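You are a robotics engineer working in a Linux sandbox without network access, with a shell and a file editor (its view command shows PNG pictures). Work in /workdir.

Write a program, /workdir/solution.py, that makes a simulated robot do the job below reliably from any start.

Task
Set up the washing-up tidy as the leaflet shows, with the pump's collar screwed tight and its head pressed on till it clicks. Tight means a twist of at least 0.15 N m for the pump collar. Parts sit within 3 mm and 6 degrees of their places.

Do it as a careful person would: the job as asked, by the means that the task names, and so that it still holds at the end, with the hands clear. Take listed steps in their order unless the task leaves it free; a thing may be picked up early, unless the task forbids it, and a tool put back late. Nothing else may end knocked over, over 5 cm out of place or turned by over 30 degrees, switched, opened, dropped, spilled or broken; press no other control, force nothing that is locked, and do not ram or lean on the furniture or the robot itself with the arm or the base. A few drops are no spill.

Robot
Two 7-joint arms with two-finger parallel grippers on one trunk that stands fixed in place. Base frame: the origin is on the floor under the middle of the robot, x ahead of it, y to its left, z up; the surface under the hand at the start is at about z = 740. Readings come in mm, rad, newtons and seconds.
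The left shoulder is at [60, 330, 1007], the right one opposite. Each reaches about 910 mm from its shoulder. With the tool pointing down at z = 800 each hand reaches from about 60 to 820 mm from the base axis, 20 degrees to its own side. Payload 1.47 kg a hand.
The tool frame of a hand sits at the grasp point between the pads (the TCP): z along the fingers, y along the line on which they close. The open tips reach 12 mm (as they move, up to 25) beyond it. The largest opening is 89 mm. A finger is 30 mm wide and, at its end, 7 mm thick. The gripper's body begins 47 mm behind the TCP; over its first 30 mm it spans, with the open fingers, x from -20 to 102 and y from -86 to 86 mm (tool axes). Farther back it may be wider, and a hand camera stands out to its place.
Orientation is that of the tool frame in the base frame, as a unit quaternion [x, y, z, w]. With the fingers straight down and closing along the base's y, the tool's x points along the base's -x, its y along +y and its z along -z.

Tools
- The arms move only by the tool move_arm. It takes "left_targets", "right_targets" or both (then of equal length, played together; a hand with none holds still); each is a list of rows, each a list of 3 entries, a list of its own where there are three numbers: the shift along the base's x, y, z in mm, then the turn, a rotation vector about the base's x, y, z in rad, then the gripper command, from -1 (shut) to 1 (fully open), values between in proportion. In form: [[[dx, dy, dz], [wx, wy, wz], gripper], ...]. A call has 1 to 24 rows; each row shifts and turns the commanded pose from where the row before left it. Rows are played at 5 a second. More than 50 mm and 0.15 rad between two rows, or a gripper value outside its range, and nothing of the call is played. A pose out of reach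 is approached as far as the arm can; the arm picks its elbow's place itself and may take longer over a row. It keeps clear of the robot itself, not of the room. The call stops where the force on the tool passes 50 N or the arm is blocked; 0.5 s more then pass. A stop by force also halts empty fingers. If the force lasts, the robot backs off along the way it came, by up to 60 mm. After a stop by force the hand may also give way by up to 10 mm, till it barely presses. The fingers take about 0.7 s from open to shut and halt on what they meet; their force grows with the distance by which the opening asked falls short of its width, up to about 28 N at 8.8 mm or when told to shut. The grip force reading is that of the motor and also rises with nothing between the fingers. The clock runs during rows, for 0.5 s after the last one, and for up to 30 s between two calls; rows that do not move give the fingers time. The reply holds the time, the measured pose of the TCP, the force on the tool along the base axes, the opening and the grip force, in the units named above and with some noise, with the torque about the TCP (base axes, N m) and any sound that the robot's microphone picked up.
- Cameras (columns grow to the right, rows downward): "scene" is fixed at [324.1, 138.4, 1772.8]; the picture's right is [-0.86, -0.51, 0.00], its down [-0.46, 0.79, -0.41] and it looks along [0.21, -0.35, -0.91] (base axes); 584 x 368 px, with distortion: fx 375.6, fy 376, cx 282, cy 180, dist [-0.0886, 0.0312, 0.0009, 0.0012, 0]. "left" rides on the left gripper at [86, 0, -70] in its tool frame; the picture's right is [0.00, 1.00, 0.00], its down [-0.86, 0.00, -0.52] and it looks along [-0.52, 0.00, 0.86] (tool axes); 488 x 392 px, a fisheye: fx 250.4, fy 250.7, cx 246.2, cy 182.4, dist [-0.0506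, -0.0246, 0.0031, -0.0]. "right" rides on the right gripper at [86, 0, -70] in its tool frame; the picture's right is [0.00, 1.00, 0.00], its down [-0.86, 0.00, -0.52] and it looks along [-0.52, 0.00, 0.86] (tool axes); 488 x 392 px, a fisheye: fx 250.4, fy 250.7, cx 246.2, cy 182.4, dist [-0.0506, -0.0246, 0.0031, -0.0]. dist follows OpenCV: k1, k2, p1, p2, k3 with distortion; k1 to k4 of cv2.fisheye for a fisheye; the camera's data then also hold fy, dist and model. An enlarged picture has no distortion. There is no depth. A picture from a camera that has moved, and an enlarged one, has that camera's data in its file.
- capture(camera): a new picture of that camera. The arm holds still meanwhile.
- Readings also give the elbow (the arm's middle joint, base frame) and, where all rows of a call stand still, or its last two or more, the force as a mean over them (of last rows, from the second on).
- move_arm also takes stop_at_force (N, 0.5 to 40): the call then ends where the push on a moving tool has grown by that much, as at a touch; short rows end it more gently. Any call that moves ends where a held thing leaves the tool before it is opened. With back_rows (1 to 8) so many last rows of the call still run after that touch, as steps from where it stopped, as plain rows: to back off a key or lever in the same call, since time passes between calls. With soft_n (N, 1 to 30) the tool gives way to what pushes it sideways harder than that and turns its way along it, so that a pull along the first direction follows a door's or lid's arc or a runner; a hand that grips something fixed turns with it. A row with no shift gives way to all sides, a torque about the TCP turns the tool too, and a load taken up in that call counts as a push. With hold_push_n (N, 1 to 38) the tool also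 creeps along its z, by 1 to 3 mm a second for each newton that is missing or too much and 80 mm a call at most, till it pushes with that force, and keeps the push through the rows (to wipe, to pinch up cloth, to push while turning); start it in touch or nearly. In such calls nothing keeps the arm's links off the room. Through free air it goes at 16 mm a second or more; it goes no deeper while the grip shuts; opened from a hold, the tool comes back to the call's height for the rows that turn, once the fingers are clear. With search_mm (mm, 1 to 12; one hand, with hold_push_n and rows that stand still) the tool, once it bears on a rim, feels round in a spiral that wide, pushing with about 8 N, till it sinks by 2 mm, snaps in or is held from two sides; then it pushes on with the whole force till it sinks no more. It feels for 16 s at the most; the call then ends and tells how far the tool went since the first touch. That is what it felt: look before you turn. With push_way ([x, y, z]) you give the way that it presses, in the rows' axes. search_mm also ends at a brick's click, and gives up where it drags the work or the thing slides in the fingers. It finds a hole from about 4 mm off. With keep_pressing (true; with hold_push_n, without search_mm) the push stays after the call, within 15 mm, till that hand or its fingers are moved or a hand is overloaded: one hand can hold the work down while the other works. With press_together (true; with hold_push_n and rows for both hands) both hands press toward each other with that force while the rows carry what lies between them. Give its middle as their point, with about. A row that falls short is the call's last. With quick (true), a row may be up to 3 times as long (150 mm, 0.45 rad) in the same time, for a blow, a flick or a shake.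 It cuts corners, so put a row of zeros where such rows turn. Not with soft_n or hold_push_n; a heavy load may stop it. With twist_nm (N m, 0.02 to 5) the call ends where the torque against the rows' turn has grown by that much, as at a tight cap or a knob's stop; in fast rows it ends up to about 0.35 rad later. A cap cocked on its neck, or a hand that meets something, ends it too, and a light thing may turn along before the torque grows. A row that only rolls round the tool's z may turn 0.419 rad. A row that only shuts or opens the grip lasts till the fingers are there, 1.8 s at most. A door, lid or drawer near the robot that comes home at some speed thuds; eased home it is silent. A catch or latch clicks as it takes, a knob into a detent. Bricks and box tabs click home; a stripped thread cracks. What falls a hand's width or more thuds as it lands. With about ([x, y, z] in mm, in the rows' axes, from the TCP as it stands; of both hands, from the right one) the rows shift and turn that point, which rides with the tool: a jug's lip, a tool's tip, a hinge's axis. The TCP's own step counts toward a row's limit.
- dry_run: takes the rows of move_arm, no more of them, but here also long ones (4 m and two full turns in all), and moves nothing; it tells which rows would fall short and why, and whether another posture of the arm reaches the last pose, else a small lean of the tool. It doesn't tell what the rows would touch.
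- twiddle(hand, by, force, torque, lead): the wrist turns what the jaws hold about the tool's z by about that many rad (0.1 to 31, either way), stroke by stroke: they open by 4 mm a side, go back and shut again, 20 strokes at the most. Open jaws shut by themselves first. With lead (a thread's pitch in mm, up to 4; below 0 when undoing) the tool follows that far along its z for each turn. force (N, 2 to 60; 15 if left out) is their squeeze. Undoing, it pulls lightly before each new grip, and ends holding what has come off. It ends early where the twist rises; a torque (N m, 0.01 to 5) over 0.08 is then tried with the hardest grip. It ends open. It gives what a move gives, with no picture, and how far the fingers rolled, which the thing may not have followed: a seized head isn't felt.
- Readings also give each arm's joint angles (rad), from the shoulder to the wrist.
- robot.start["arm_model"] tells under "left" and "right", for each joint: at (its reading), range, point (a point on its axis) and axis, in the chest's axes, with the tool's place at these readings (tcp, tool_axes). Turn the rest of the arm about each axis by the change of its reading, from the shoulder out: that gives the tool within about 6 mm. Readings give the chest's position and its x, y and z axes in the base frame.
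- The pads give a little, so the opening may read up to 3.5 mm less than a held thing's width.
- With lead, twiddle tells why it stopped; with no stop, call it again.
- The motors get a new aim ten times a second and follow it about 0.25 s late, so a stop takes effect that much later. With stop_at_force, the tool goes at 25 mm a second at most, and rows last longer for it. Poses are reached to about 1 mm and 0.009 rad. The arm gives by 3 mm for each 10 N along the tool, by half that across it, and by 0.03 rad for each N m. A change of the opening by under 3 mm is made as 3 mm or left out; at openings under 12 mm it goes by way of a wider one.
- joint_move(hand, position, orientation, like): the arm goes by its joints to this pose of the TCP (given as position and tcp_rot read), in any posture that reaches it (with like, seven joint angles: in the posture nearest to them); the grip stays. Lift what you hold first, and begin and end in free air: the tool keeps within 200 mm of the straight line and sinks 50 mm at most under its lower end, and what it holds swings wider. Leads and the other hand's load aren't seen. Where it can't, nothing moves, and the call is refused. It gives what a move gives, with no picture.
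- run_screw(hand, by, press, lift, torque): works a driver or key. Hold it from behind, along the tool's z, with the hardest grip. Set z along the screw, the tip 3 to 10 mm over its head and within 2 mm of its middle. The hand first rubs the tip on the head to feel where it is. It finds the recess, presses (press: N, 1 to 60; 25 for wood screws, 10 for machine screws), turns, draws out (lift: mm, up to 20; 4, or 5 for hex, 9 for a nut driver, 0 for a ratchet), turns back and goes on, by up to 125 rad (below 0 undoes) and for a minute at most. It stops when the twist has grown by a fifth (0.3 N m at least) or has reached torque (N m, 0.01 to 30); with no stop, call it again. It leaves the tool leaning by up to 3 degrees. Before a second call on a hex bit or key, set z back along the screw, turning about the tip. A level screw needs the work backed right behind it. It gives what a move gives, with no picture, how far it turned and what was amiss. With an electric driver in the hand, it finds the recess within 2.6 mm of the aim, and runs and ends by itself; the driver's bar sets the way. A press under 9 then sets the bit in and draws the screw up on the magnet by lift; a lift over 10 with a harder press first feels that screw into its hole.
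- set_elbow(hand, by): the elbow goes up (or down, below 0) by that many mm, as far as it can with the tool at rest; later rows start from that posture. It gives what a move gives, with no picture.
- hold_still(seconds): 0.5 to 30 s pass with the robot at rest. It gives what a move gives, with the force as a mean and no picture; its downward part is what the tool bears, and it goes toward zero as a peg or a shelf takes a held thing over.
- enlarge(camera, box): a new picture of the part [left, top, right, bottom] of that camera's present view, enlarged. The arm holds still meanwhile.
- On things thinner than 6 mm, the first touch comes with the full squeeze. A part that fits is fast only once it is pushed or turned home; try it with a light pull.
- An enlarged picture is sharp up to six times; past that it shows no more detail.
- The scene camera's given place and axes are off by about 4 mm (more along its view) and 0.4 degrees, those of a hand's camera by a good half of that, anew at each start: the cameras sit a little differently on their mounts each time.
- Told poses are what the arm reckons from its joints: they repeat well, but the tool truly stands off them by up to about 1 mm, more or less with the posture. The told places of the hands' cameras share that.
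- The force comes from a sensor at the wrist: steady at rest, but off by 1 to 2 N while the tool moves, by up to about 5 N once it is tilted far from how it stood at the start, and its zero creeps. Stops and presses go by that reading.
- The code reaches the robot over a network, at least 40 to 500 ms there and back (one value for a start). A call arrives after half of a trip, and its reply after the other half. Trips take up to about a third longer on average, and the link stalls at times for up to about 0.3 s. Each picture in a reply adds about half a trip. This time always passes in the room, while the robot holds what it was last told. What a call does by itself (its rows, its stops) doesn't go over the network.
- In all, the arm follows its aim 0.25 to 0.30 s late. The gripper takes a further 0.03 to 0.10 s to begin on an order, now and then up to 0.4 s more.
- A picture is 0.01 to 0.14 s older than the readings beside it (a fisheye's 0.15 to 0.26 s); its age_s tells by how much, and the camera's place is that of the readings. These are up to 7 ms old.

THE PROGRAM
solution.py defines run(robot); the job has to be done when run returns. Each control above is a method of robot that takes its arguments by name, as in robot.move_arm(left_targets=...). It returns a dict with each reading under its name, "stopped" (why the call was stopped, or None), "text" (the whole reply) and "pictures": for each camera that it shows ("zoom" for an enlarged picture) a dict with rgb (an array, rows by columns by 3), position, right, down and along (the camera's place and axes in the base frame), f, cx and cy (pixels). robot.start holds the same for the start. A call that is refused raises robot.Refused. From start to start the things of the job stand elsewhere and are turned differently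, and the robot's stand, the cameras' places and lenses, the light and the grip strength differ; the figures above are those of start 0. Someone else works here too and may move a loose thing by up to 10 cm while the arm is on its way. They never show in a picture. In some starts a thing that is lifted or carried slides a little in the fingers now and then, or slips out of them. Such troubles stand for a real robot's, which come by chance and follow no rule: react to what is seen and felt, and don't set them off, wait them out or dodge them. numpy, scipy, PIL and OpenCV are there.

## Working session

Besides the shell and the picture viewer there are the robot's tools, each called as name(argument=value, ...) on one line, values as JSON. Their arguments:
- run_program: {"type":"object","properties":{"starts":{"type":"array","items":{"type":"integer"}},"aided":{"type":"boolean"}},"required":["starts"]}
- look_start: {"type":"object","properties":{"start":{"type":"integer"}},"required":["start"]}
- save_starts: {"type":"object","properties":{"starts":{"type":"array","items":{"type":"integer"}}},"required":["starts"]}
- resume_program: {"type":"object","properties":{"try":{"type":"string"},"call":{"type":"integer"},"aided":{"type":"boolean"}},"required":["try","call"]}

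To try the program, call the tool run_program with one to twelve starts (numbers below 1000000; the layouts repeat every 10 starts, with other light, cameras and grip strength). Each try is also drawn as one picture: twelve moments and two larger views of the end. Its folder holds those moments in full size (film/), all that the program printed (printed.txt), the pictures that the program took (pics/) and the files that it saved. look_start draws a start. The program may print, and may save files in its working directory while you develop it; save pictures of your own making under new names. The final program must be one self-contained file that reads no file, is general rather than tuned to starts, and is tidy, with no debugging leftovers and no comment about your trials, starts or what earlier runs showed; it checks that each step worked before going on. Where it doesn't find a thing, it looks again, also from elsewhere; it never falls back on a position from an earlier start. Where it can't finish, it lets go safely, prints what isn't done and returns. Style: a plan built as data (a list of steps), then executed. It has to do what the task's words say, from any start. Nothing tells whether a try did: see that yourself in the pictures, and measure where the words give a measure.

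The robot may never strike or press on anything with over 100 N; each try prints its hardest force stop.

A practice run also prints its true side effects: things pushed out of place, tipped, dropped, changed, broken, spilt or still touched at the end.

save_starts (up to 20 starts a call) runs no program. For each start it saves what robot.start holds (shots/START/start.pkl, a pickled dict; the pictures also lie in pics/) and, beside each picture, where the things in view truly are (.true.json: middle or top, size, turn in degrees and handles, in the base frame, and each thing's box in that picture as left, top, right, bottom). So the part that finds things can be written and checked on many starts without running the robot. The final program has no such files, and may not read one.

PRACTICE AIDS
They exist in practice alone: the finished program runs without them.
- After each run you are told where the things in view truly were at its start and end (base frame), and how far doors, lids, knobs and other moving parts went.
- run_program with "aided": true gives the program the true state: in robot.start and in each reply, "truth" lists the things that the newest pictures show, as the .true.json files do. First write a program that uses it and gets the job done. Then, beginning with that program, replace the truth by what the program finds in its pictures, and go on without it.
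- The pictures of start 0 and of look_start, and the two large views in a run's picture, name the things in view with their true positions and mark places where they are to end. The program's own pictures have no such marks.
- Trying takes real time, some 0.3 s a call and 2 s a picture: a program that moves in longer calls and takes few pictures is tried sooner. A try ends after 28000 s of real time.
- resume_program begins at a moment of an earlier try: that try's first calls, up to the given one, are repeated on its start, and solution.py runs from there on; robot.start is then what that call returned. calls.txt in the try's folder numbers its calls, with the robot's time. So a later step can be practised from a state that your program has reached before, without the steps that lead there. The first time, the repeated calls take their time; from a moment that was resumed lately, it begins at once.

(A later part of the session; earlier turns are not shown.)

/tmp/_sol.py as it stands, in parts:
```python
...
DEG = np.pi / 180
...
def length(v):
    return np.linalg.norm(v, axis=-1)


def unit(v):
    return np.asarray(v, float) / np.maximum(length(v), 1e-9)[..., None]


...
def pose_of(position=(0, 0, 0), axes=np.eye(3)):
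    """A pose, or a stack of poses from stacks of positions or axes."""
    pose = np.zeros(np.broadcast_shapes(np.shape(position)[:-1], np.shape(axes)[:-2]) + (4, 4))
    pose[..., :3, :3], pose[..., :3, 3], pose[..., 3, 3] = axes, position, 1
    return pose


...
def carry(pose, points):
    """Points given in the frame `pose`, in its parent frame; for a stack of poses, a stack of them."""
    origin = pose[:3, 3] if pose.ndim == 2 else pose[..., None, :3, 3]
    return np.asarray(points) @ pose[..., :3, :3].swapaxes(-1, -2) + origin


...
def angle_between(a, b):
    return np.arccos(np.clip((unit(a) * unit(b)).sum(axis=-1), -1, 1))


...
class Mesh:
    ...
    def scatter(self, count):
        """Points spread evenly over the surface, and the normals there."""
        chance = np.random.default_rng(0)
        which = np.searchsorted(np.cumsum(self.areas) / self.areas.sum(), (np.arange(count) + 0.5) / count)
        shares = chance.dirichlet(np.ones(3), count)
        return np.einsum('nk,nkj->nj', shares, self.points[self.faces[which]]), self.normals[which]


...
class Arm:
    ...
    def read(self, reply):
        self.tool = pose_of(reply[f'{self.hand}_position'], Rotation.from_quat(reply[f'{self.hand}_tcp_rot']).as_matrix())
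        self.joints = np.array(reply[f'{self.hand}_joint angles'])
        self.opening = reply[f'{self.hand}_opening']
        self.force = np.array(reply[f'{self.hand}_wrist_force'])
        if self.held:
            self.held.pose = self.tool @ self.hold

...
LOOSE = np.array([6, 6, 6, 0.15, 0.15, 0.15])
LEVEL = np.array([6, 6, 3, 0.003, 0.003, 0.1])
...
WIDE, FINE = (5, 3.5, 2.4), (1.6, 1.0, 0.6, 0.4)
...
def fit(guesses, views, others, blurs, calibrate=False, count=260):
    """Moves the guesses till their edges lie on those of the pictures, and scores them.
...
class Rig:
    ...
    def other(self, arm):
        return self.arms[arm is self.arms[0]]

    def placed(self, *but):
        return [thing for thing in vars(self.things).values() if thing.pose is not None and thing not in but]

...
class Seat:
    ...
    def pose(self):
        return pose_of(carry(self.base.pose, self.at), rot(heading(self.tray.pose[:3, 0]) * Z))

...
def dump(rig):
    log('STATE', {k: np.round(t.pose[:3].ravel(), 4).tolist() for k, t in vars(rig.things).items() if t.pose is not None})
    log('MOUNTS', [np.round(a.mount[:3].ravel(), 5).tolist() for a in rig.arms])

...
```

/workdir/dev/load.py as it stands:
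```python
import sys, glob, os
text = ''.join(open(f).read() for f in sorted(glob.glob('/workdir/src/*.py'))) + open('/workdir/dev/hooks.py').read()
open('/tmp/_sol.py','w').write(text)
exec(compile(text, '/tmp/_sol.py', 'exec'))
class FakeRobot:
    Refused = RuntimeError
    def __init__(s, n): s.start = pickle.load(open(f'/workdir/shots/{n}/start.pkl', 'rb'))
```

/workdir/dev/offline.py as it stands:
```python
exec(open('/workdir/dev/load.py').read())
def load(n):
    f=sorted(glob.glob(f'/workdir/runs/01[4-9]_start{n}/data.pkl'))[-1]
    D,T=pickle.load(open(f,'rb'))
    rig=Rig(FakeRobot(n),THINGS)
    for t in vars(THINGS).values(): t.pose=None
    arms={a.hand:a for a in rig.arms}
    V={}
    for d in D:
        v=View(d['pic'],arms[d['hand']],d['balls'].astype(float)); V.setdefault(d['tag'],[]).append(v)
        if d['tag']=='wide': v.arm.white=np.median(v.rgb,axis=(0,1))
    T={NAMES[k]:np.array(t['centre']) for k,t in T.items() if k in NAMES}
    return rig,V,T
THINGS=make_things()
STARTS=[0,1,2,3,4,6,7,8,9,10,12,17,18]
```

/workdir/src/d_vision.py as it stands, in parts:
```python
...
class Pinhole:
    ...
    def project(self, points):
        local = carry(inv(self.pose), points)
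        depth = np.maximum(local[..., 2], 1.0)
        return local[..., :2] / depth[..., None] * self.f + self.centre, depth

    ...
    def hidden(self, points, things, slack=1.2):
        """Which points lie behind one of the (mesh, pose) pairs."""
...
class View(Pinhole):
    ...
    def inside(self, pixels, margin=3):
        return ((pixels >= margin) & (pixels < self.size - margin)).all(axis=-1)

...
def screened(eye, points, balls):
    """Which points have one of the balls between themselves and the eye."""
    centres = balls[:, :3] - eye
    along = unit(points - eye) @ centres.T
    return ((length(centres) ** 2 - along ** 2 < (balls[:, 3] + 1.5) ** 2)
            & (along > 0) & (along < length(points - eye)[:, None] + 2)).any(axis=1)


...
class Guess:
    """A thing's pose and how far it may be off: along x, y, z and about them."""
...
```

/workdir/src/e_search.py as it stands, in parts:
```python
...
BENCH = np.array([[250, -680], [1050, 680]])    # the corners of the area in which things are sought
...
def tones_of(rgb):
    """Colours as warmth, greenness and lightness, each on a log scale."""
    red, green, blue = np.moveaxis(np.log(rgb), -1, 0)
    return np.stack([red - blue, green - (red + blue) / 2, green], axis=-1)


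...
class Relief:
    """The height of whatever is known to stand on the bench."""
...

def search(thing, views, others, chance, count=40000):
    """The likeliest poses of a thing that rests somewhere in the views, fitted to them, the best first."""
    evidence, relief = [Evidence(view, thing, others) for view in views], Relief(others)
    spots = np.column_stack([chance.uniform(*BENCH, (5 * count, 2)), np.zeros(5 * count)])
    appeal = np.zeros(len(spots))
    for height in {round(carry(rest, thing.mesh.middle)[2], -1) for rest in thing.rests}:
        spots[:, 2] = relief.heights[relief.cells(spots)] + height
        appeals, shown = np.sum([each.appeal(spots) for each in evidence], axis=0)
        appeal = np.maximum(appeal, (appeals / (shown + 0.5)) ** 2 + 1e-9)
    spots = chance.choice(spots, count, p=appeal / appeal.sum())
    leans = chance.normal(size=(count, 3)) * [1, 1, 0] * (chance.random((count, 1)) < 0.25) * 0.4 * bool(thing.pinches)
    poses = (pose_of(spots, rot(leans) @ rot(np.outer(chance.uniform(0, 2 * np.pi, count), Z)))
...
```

View /tmp/m.png

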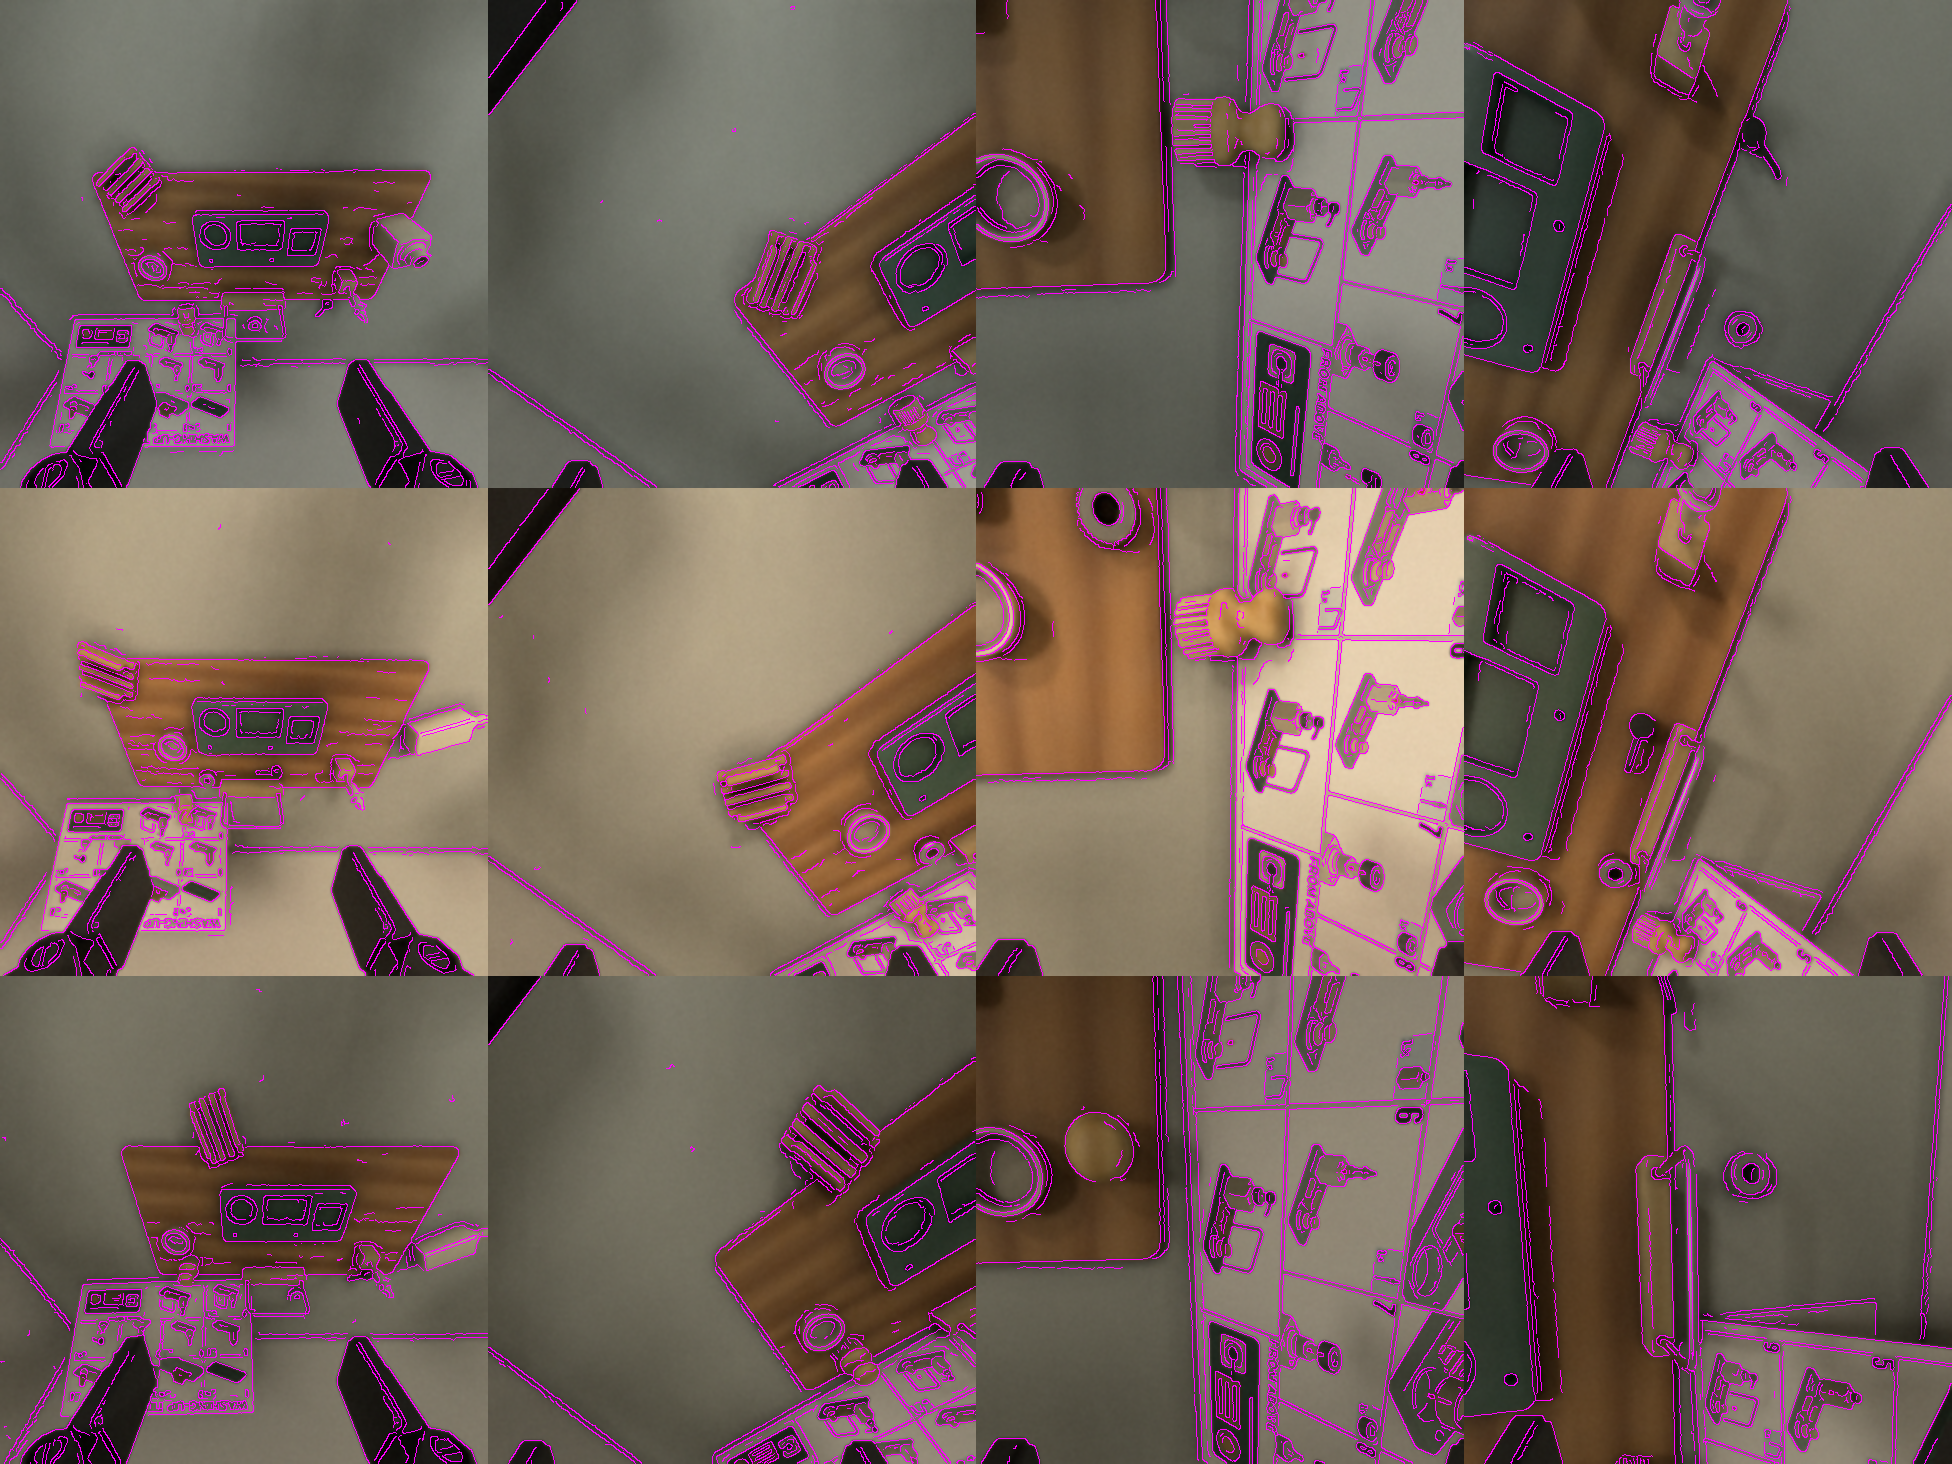

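```bash
cd /workdir; python3 - <<'E'
p='/workdir/src/e_search.py'; s=open(p).read()
s=s.replace("def search(thing, views, others, chance, count=40000):","def search(thing, views, others, chance, area=BENCH, count=40000):")
s=s.replace("chance.uniform(*BENCH,","chance.uniform(*area,")
s=s.replace("Relief(others)\n","Relief(other for other in others if other.name != 'leaflet')\n")
open(p,'w').write(s)
E
cat > dev/t_colour.py <<'E'
exec(open('/workdir/dev/offline.py').read())
chance=np.random.default_rng(0); S={}; P={}
for n in STARTS:
    rig,V,T=load(n); th=rig.things; allv=V['wide']+V['tile0']+V['tile1']
    for name in ('board','tray','leaflet','barrel','rail','flask','cradle','brush','dish','head','collar'):
        t=getattr(th,name); others=rig.placed(t)
        if name in('barrel','rail'): c=[(th.board.pose@pose_of((-185,65,14) if name=='barrel' else (10,118,14)),1)]
        else:
            rests=t.rests
            if name in ('dish','collar','head','cradle'): t.rests=rests[:1]
            c,ev=search(t,allv if t.pinches else V['wide']+V['tile0'],others,chance,np.array([T[name][:2]-5,T[name][:2]+5]) if name in T else BENCH,2000 if name in T else 30000); t.rests=rests
        gs=[fit([Guess(t,pose,LOOSE if t.pinches else LEVEL*[2,2,0.1,1,1,1])],allv,[(o.mesh,o.pose) for o in others],WIDE+FINE[:2],name=='tray')[0] for pose,m in c[:2]]
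        g=max(gs,key=lambda g:g.score); t.pose=g.pose
        print(n,name,'%.2f err %.1f tilt %.0f'%(g.score,length(g.middle-T[name]) if name in T else -1,angle_between(g.pose[:3,2],Z)/DEG),end=' | ')
    print(flush=True)
    P[n]=dict(poses={k:t.pose for k,t in vars(th).items()},mounts=[a.mount for a in rig.arms])
    for name,t in vars(th).items():
        sk,no=t.mesh.scatter(200); p=carry(t.pose,sk); no=no@t.pose[:3,:3].T
        for v in V['tile0']+V['tile1']:
            px=v.project(p)[0]; k=v.inside(px)&((unit(v.eye-p)*no).sum(1)>0.35)
            if k.sum()<5: continue
            k[k]=~screened(v.eye,p[k],v.balls); k[k]=~v.hidden(p[k],[(o.mesh,o.pose) for o in rig.placed()])
            c=px[k].round().astype(int); S.setdefault(name,[]).append(tones_of((v.rgb[c[:,1],c[:,0]]+3)/v.arm.white))
pickle.dump(P,open('/workdir/dev/poses.pkl','wb'))
for name,s in S.items():
    s=np.vstack(s); q=np.quantile(s,[0.1,0.5,0.9],axis=0); a,b,l=q[1]; print(name,len(s),q.T.round(2).tolist(),'rgb',np.exp([l-b+a/2,l,l-b-a/2]).round(2))
E
time python3 dev/t_colour.py
```

```text
0 board 0.60 err 1.6 tilt 0 | 0 tray 0.59 err 1.0 tilt 0 | 0 leaflet 0.58 err -1.0 tilt 0 | 0 barrel 0.59 err 2.2 tilt 1 | 0 rail 0.73 err 1.1 tilt 0 | 0 flask 0.67 err 2.7 tilt 0 | 0 cradle 0.54 err 0.6 tilt 0 | 0 brush 0.58 err 1.3 tilt 66 | 0 dish 0.55 err 1.8 tilt 3 | 0 head 0.58 err 2.2 tilt 1 | 0 collar 0.63 err 1.5 tilt 3 | 
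1 board 0.58 err 1.3 tilt 0 | 1 tray 0.59 err 1.3 tilt 0 | 1 leaflet 0.61 err -1.0 tilt 0 | 1 barrel 0.54 err 1.3 tilt 0 | 1 rail 0.68 err 0.3 tilt 0 | 1 flask 0.67 err 1.2 tilt 0 | 1 cradle 0.50 err 2.0 tilt 1 | 1 brush 0.53 err 1.2 tilt 1 | 1 dish 0.56 err 1.8 tilt 10 | 1 head 0.55 err 1.0 tilt 10 | 1 collar 0.54 err 0.8 tilt 4 | 
2 board 0.51 err 3.9 tilt 0 | 2 tray 0.58 err 1.5 tilt 0 | 2 leaflet 0.55 err -1.0 tilt 0 | 2 barrel 0.56 err 2.5 tilt 1 | 2 rail 0.78 err 1.3 tilt 0 | 2 flask 0.68 err 1.1 tilt 90 | 2 cradle 0.59 err 1.5 tilt 1 | 2 brush 0.62 err 2.3 tilt 51 | 2 dish 0.60 err 2.1 tilt 2 | 2 head 0.60 err 1.0 tilt 8 | 2 collar 0.65 err 1.1 tilt 3 | 
3 board 0.52 err 1.3 tilt 0 | 3 tray 0.62 err 1.6 tilt 0 | 3 leaflet 0.67 err -1.0 tilt 0 | 3 barrel 0.52 err 3.9 tilt 0 | 3 rail 0.74 err 2.0 tilt 1 | 3 flask 0.66 err 2.8 tilt 0 | 3 cradle 0.63 err 1.2 tilt 8 | 3 brush 0.58 err 2.4 tilt 1 | 3 dish 0.63 err 3.1 tilt 4 | 3 head 0.72 err 2.4 tilt 2 | 3 collar 0.57 err 2.2 tilt 12 | 
4 board 0.61 err 2.6 tilt 0 | 4 tray 0.62 err 2.1 tilt 0 | 4 leaflet 0.58 err -1.0 tilt 0 | 4 barrel 0.51 err 2.9 tilt 0 | 4 rail 0.72 err 3.5 tilt 1 | 4 flask 0.64 err 2.3 tilt 0 | 4 cradle 0.50 err 2.7 tilt 2 | 4 brush 0.60 err 4.9 tilt 1 | 4 dish 0.50 err 2.6 tilt 2 | 4 head 0.62 err 2.2 tilt 3 | 4 collar 0.53 err 2.6 tilt 24 | 
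6 board 0.55 err 1.5 tilt 0 | 6 tray 0.58 err 1.7 tilt 0 | 6 leaflet 0.68 err -1.0 tilt 0 | 6 barrel 0.56 err 2.7 tilt 1 | 6 rail 0.70 err 2.2 tilt 0 | 6 flask 0.62 err 1.4 tilt 1 | 6 cradle 0.53 err 1.0 tilt 1 | 6 brush 0.64 err 3.9 tilt 0 | 6 dish 0.65 err 2.7 tilt 2 | 6 head 0.68 err 1.9 tilt 5 | 6 collar 0.56 err 2.7 tilt 2 | 
7 board 0.59 err 1.1 tilt 0 | 7 tray 0.60 err 1.4 tilt 0 | 7 leaflet 0.60 err -1.0 tilt 0 | 7 barrel 0.55 err 2.1 tilt 1 | 7 rail 0.72 err 1.2 tilt 0 | 7 flask 0.64 err 1.4 tilt 90 | 7 cradle 0.60 err 1.4 tilt 8 | 7 brush 0.53 err 2.6 tilt 1 | 7 dish 0.55 err 1.9 tilt 7 | 7 head 0.66 err 0.9 tilt 5 | 7 collar 0.60 err 0.5 tilt 7 | 
8 board 0.59 err 1.0 tilt 0 | 8 tray 0.56 err 1.3 tilt 0 | 8 leaflet 0.52 err -1.0 tilt 0 | 8 barrel 0.56 err 1.7 tilt 0 | 8 rail 0.68 err 0.9 tilt 0 | 8 flask 0.69 err 2.0 tilt 0 | 8 cradle 0.46 err 1.2 tilt 9 | 8 brush 0.58 err 1.3 tilt 54 | 8 dish 0.50 err 3.4 tilt 11 | 8 head 0.61 err 0.8 tilt 7 | 8 collar 0.55 err 0.3 tilt 4 | 
9 board 0.48 err 1.6 tilt 0 | 9 tray 0.57 err 0.7 tilt 0 | 9 leaflet 0.54 err -1.0 tilt 1 | 9 barrel 0.53 err 0.7 tilt 0 | 9 rail 0.69 err 0.3 tilt 0 | 9 flask 0.71 err 1.5 tilt 90 | 9 cradle 0.50 err 1.8 tilt 13 | 9 brush 0.52 err 1.5 tilt 0 | 9 dish 0.52 err 2.4 tilt 2 | 9 head 0.50 err 0.4 tilt 7 | 9 collar 0.49 err 0.8 tilt 5 | 
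10 board 0.61 err 1.9 tilt 0 | 10 tray 0.61 err 1.1 tilt 0 | 10 leaflet 0.69 err -1.0 tilt 0 | 10 barrel 0.56 err 1.0 tilt 1 | 10 rail 0.70 err 1.1 tilt 0 | 10 flask 0.68 err 1.5 tilt 0 | 10 cradle 0.51 err 3.2 tilt 2 | 10 brush 0.61 err 1.3 tilt 65 | 10 dish 0.62 err 2.7 tilt 2 | 10 head 0.63 err 2.1 tilt 2 | 10 collar 0.61 err 1.1 tilt 2 | 
12 board 0.56 err 1.0 tilt 0 | 12 tray 0.59 err 1.1 tilt 0 | 12 leaflet 0.56 err -1.0 tilt 0 | 12 barrel 0.57 err 2.3 tilt 1 | 12 rail 0.73 err 1.5 tilt 0 | 12 flask 0.69 err 1.0 tilt 90 | 12 cradle 0.47 err 0.9 tilt 1 | 12 brush 0.56 err 2.8 tilt 50 | 12 dish 0.56 err 3.3 tilt 2 | 12 head 0.54 err 1.7 tilt 9 | 12 collar 0.61 err 0.9 tilt 6 | 
17 board 0.58 err 2.4 tilt 0 | 17 tray 0.60 err 0.7 tilt 0 | 17 leaflet 0.58 err -1.0 tilt 0 | 17 barrel 0.56 err 3.2 tilt 1 | 17 rail 0.71 err 1.9 tilt 0 | 17 flask 0.63 err 1.3 tilt 91 | 17 cradle 0.58 err 2.1 tilt 8 | 17 brush 0.51 err 3.1 tilt 1 | 17 dish 0.52 err 2.8 tilt 10 | 17 head 0.63 err 2.0 tilt 9 | 17 collar 0.57 err 2.5 tilt 8 | 
18 board 0.58 err 0.3 tilt 0 | 18 tray 0.54 err 2.1 tilt 0 | 18 leaflet 0.56 err -1.0 tilt 0 | 18 barrel 0.58 err 2.5 tilt 1 | 18 rail 0.76 err 2.6 tilt 0 | 18 flask 0.70 err 2.8 tilt 0 | 18 cradle 0.50 err 2.6 tilt 9 | 18 brush 0.59 err 2.6 tilt 54 | 18 dish 0.62 err 3.0 tilt 1 | 18 head 0.61 err 2.4 tilt 7 | 18 collar 0.60 err 1.5 tilt 6 | 
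tray 5042 [[-0.21, -0.15, 0.11], [0.07, 0.15, 0.2], [-1.17, -0.64, -0.35]] rgb [0.42 0.53 0.49]
board 4578 [[0.42, 0.62, 0.72], [-0.0, 0.03, 0.06], [-0.81, -0.46, -0.2]] rgb [0.83 0.63 0.45]
leaflet 2552 [[-0.06, -0.01, 0.06], [-0.02, -0.01, 0.05], [-0.34, 0.21, 0.41]] rgb [1.24 1.24 1.26]
cradle 2321 [[0.37, 0.61, 0.89], [0.03, 0.08, 0.14], [-1.16, -0.56, -0.11]] rgb [0.72 0.57 0.39]
dish 4917 [[0.09, 0.15, 0.46], [0.0, 0.02, 0.05], [-0.89, -0.31, 0.0]] rgb [0.78 0.73 0.67]
brush 4464 [[0.31, 0.52, 0.65], [0.06, 0.08, 0.11], [-0.76, -0.24, 0.04]] rgb [0.94 0.79 0.56]
flask 2740 [[0.05, 0.11, 0.28], [0.0, 0.01, 0.04], [-0.45, 0.07, 0.38]] rgb [1.12 1.07 1.  ]
barrel 2600 [[-0.02, 0.05, 0.23], [-0.01, -0.0, 0.02], [-0.42, -0.11, 0.18]] rgb [0.92 0.89 0.87]
collar 4044 [[-0.03, 0.02, 0.6], [-0.02, -0.0, 0.04], [-1.05, -0.45, -0.15]] rgb [0.64 0.64 0.63]
head 4284 [[-0.05, 0.07, 0.71], [-0.03, -0.01, 0.04], [-1.81, -1.22, -0.83]] rgb [0.31 0.29 0.29]
rail 1711 [[-0.03, 0.15, 0.46], [-0.02, 0.01, 0.06], [-0.64, -0.35, -0.02]] rgb [0.75 0.7  0.65]
real	6m18.633s
user	9m46.153s
sys	0m4.763s
```

```bash
cd /workdir; cut -c1-420 runs/012_start1/printed.txt | head -70; grep -n -i "twiddle\|twist" runs/010_start1/printed.txt | cut -c1-900
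```

```text
  move pump head left cost 18.3 w 7 flaw 6.0 final False | tilt 33 az 26 cam -84 -> tilt 33 az -152 cam 98 at [516. 257. 750.] up [0. 0. 1.]
   [0] pump head at [669.8  11.8 749.5] tilt 0.4 yaw 87.6 score 0.73 [0.69 0.79] share [1. 1.] moved 1.6
   gripped 7.1 of 6.6 off [-0.3  0.6 -0.8] force [ 0.  -0.2 -0.4]
   [1] pump head at [666.9  15.3 772.9] tilt 7.2 yaw 84.4 score 0.51 [0.64 0.43] share [0.6  0.78] moved 3.2
  move pump head left cost 9.8 w 7 flaw 6.0 final False | tilt 34 az 25 cam -85 -> tilt 33 az 155 cam 56 at [528. 252. 750.] up [0. 0. 1.]
   lowered to [-0.8 -0.4 10.4 -0.2 -0.1  0.1] force [-0.4 -0.7 -0.3]
   lowered to [0.9 0.2 3.  0.2 0.1 0.1] force [-0.3 -0.5  0. ]
   ! move_arm stopped in row 8 (left hand): the force on the tool changed by as much as was asked; the commanded pose now lies on the row's line, as far along as the tool got []
   bears at [-0.3 -0.3 -1.7 -0.2 -0.1 -0.4] force [-0.3 -0.4  0.6]
  move pump head left cost 0.7 w 24 flaw 0.7 final True | tilt 0 az -55 cam 30 -> tilt 0 az 0 cam 74 at [559.  93. 901.] up [0. 0. 1.]
   posture [ 0.7  -0.12  0.13  2.42 -0.47 -0.05  1.01] got [ 0.62 -0.13  0.22  2.44 -0.34 -0.06  0.9 ]
   [2] pump head at [529.8 254.9 751.8] tilt 0.3 yaw -136.3 score 0.87 [0.84 0.91] share [0.78 1.  ] moved 4.9
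   gripped 23.7 of 23.5 off [-0.1 -0.1  0.3] force [ 0.  -0.2  0.1]
   [3] pump head at [530.3 254.3 775.9] tilt 0.3 yaw -137.5 score 0.84 [0.83 0.88] share [0.83 0.8 ] moved 0.5
  move pump head left cost 0.0 w 24 flaw 0.7 final True | tilt 0 az 48 cam 29 -> tilt 0 az 50 cam 75 at [559.  93. 901.] up [0. 0. 1.]
   [4] pump head at [559.7  92.9 924.2] tilt 0.5 yaw -90.6 score 0.83 [0.85 0.84] share [0.68 0.83] moved 0.4
   [5] pump barrel at [561.2  91.9 775.4] tilt 0.4 yaw 76.4 score 0.65 [0.7  0.66] share [0.26 0.3 ] moved 2.0
   miss [  0.8  -1.4 -22.8  -0.1   0.5  -0.2]
   lowered to [ 0.5  0.1 15.8 -0.1  0.1  0.2] force [ 0.1 -0.3 -0.5]
   ! move_arm stopped in row 5 (left hand): the force on the tool changed by as much as was asked; the commanded pose now lies on the row's line, as far along as the tool got []
   bears at [ 0.5 -0.  11.1 -0.   0.   0.3] force [-0.6 -0.2  1.8]
   ! move_arm stopped in row 19 (left hand): the force on the tool changed by as much as was asked; the commanded pose now lies on the row's line, as far along as the tool got []
t: 614.8 | left_position: [560.2, 91.4, 947.0] | left_wrist_force: [0.6, -0.4, 0.8] | left_torque: [0.05, -0.01, 0.0] | left_opening: 23.7 | left_grasp_force: 28.3 | left joints allow a turn about the tool's z of: [5.411, -1.396] | stopped in row 19 (left hand): the force on the tool changed by as much as was asked; the commanded pose now lies on the row's line, as far along as the tool got
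[0.6 0.3 8.1]
t: 620.1 | left_position: [560.4, 91.0, 945.9] | left_wrist_force: [-2.3, 1.6, 13.4] | left_torque: [0.08, 0.09, 0.0] | left_opening: 23.7 | left_grasp_force: 27.9 | left joints allow a turn about the tool's z of: [5.411, -1.396]
[ 0.8 -0.1  7. ]
t: 625.4 | left_position: [562.4, 90.7, 941.7] | left_wrist_force: [-4.6, 3.5, 23.5] | left_torque: [0.18, 0.18, -0.01] | left_opening: 23.7 | left_grasp_force: 28.1 | left joints allow a turn about the tool's z of: [5.411, -1.396] | heard: snap
[ 2.8 -0.4  2.8]
t: 630.7 | left_position: [562.8, 89.6, 931.0] | left_wrist_force: [-4.5, 2.6, 24.7] | left_torque: [0.15, 0.14, 0.01] | left_opening: 23.2 | left_grasp_force: 27.9 | left joints allow a turn about the tool's z of: [5.411, -1.396]
[ 3.2 -1.5 -7.9]
   [6] pump head at [562.2  90.2 903.9] tilt 1.3 yaw -92.3 score 0.82 [0.84 0.82] share [0.71 1.  ] moved 10.3
   [7] pump barrel at [562.9  89.3 776.6] tilt 0.3 yaw 76.3 score 0.48 [0.51 0.53] share [0.24 0.12] moved 3.3
   seated miss [ 0.  -1.3 -1.3 -0.8  1.1  1.5]
  checkpoint 8 call 315
  move cloth rail right cost 0.4 w 6 flaw 0.0 final True | tilt 15 az 0 cam 90 -> tilt 15 az -1 cam 89 at [596. -26. 753.] up [0. 0. 1.]
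   [8] cloth rail at [704.4   2.4 755.1] tilt 0.7 yaw -90.1 score 0.64 [0.8 0.5] share [0.75 0.7 ] moved 2.2
   gripped 6.0 of 6.0 off [-0.4 -0.3 -0.2] force [ 0.2 -0.5  0.2]
   [9] cloth rail at [704.    0.8 810.2] tilt 0.6 yaw -90.8 score 0.67 [0.76 0.58] share [0.87 0.61] moved 1.7
  move cloth rail right cost 0.2 w 6 flaw 0.0 final True | tilt 16 az 1 cam 90 -> tilt 15 az 0 cam 90 at [596. -26. 753.] up [0. 0. 1.]
   [10] cloth rail at [595.9 -26.4 780.7] tilt 0.4 yaw -90.6 score 0.70 [0.8 0.6] share [0.89 0.59] moved 0.9
   [11] tray at [562.   10.4 750. ] tilt 0.2 yaw -90.9 score 0.61 [0.62 0.65] share [0.32 0.42] moved 2.9
   miss [  2.6   1.2 -26.9   0.1  -0.3  -0.2]
   lowered to [ 0.4 -0.5 21.7  0.1  0.1  0.2] force [ 0.2 -0.6 -0.7]
   lowered to [0.2 0.2 5.8 0.  0.  0.1] force [-0.2 -0.5  2.8]
   ! move_arm stopped in row 5 (right hand): the force on the tool changed by as much as was asked; the commanded pose now lies on the row's line, as far along as the tool got []
   bears at [ 0.1  0.2  5.7  0.1 -0.1  0.2] force [ 0.1 -0.4  0.6]
   ! move_arm stopped in row 15 (right hand): the force on the tool changed by as much as was asked; the commanded pose now lies on the row's line, as far along as the tool got []
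t: 700.0 | right_position: [594.6, -24.4, 910.6] | right_wrist_force: [0.4, -0.1, 1.0] | right_torque: [0.06, 0.0, 0.01] | right_opening: 6.0 | right_grasp_force: 27.0 | right joints allow a turn about the tool's z of: [4.538, -2.443] | stopped in row 15 (right hand): the force on the tool changed by as much as was asked; the commanded pose now lies on the row's line, as far along as the tool got
[0.2 0.2 5.7]
   [12] cloth rail at [599.  -24.1 759.7] tilt 0.5 yaw -90.7 score 0.74 [0.81 0.7 ] share [0.91 0.84] moved 0.8
   [13] tray at [561.7  10.8 750.7] tilt 0.2 yaw -90.4 score 0.56 [0.63 0.55] share [0.31 0.44] moved 0.8
   seated miss [-0.6 -0.5 -5.2 -0.3  0.4  0.2]
[{'name': 'sponge cradle', 'centre': [548.0, 10.0, 780.0], 'size': [82.0, 54.0, 42.0], 'yaw': -90.0, 'tilt': 0, 'foot_top_z': [759.0, 801.0]}, {'name': 'brush dish', 'centre': [549.0, -72.0, 772.0], 'size': [54.0, 54.0, 26.0], 'yaw': -135.0, 'tilt': 0, 'foot_top_z': [759.0, 785.0]}, {'name': 'palm brush', 'centre': [549.0, -73.0, 800.0], 'size': [42.0, 42.0, 72.0], 'yaw': -136.0, 'tilt': 0, 'foot_top_z': [764.0, 836.
3:   ! twiddle the twist at the wrist rose to the torque asked for []
4:t: 485.4 | left_position: [563.0, 88.5, 899.5] | left_wrist_force: [-0.1, -0.4, -0.2] | left_mean force: [-0.2, -0.52, -0.21] | left_torque: [0.07, -0.02, 0.0] | left_opening: 54.0 | left_grasp_force: 0.0 | fingers rolled: 15.673 | strokes: 7 | stopped: the twist at the wrist rose to the torque asked for
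5:   ! twiddle the twist at the wrist rose to the torque asked for []
6:t: 497.5 | left_position: [562.7, 89.2, 900.1] | left_wrist_force: [-0.5, -0.4, -0.3] | left_mean force: [-0.48, -0.23, -0.27] | left_torque: [0.06, -0.08, 0.0] | left_opening: 53.2 | left_grasp_force: 0.0 | fingers rolled: 0.035 | strokes: 2 | stopped: the twist at the wrist rose to the torque asked for
```

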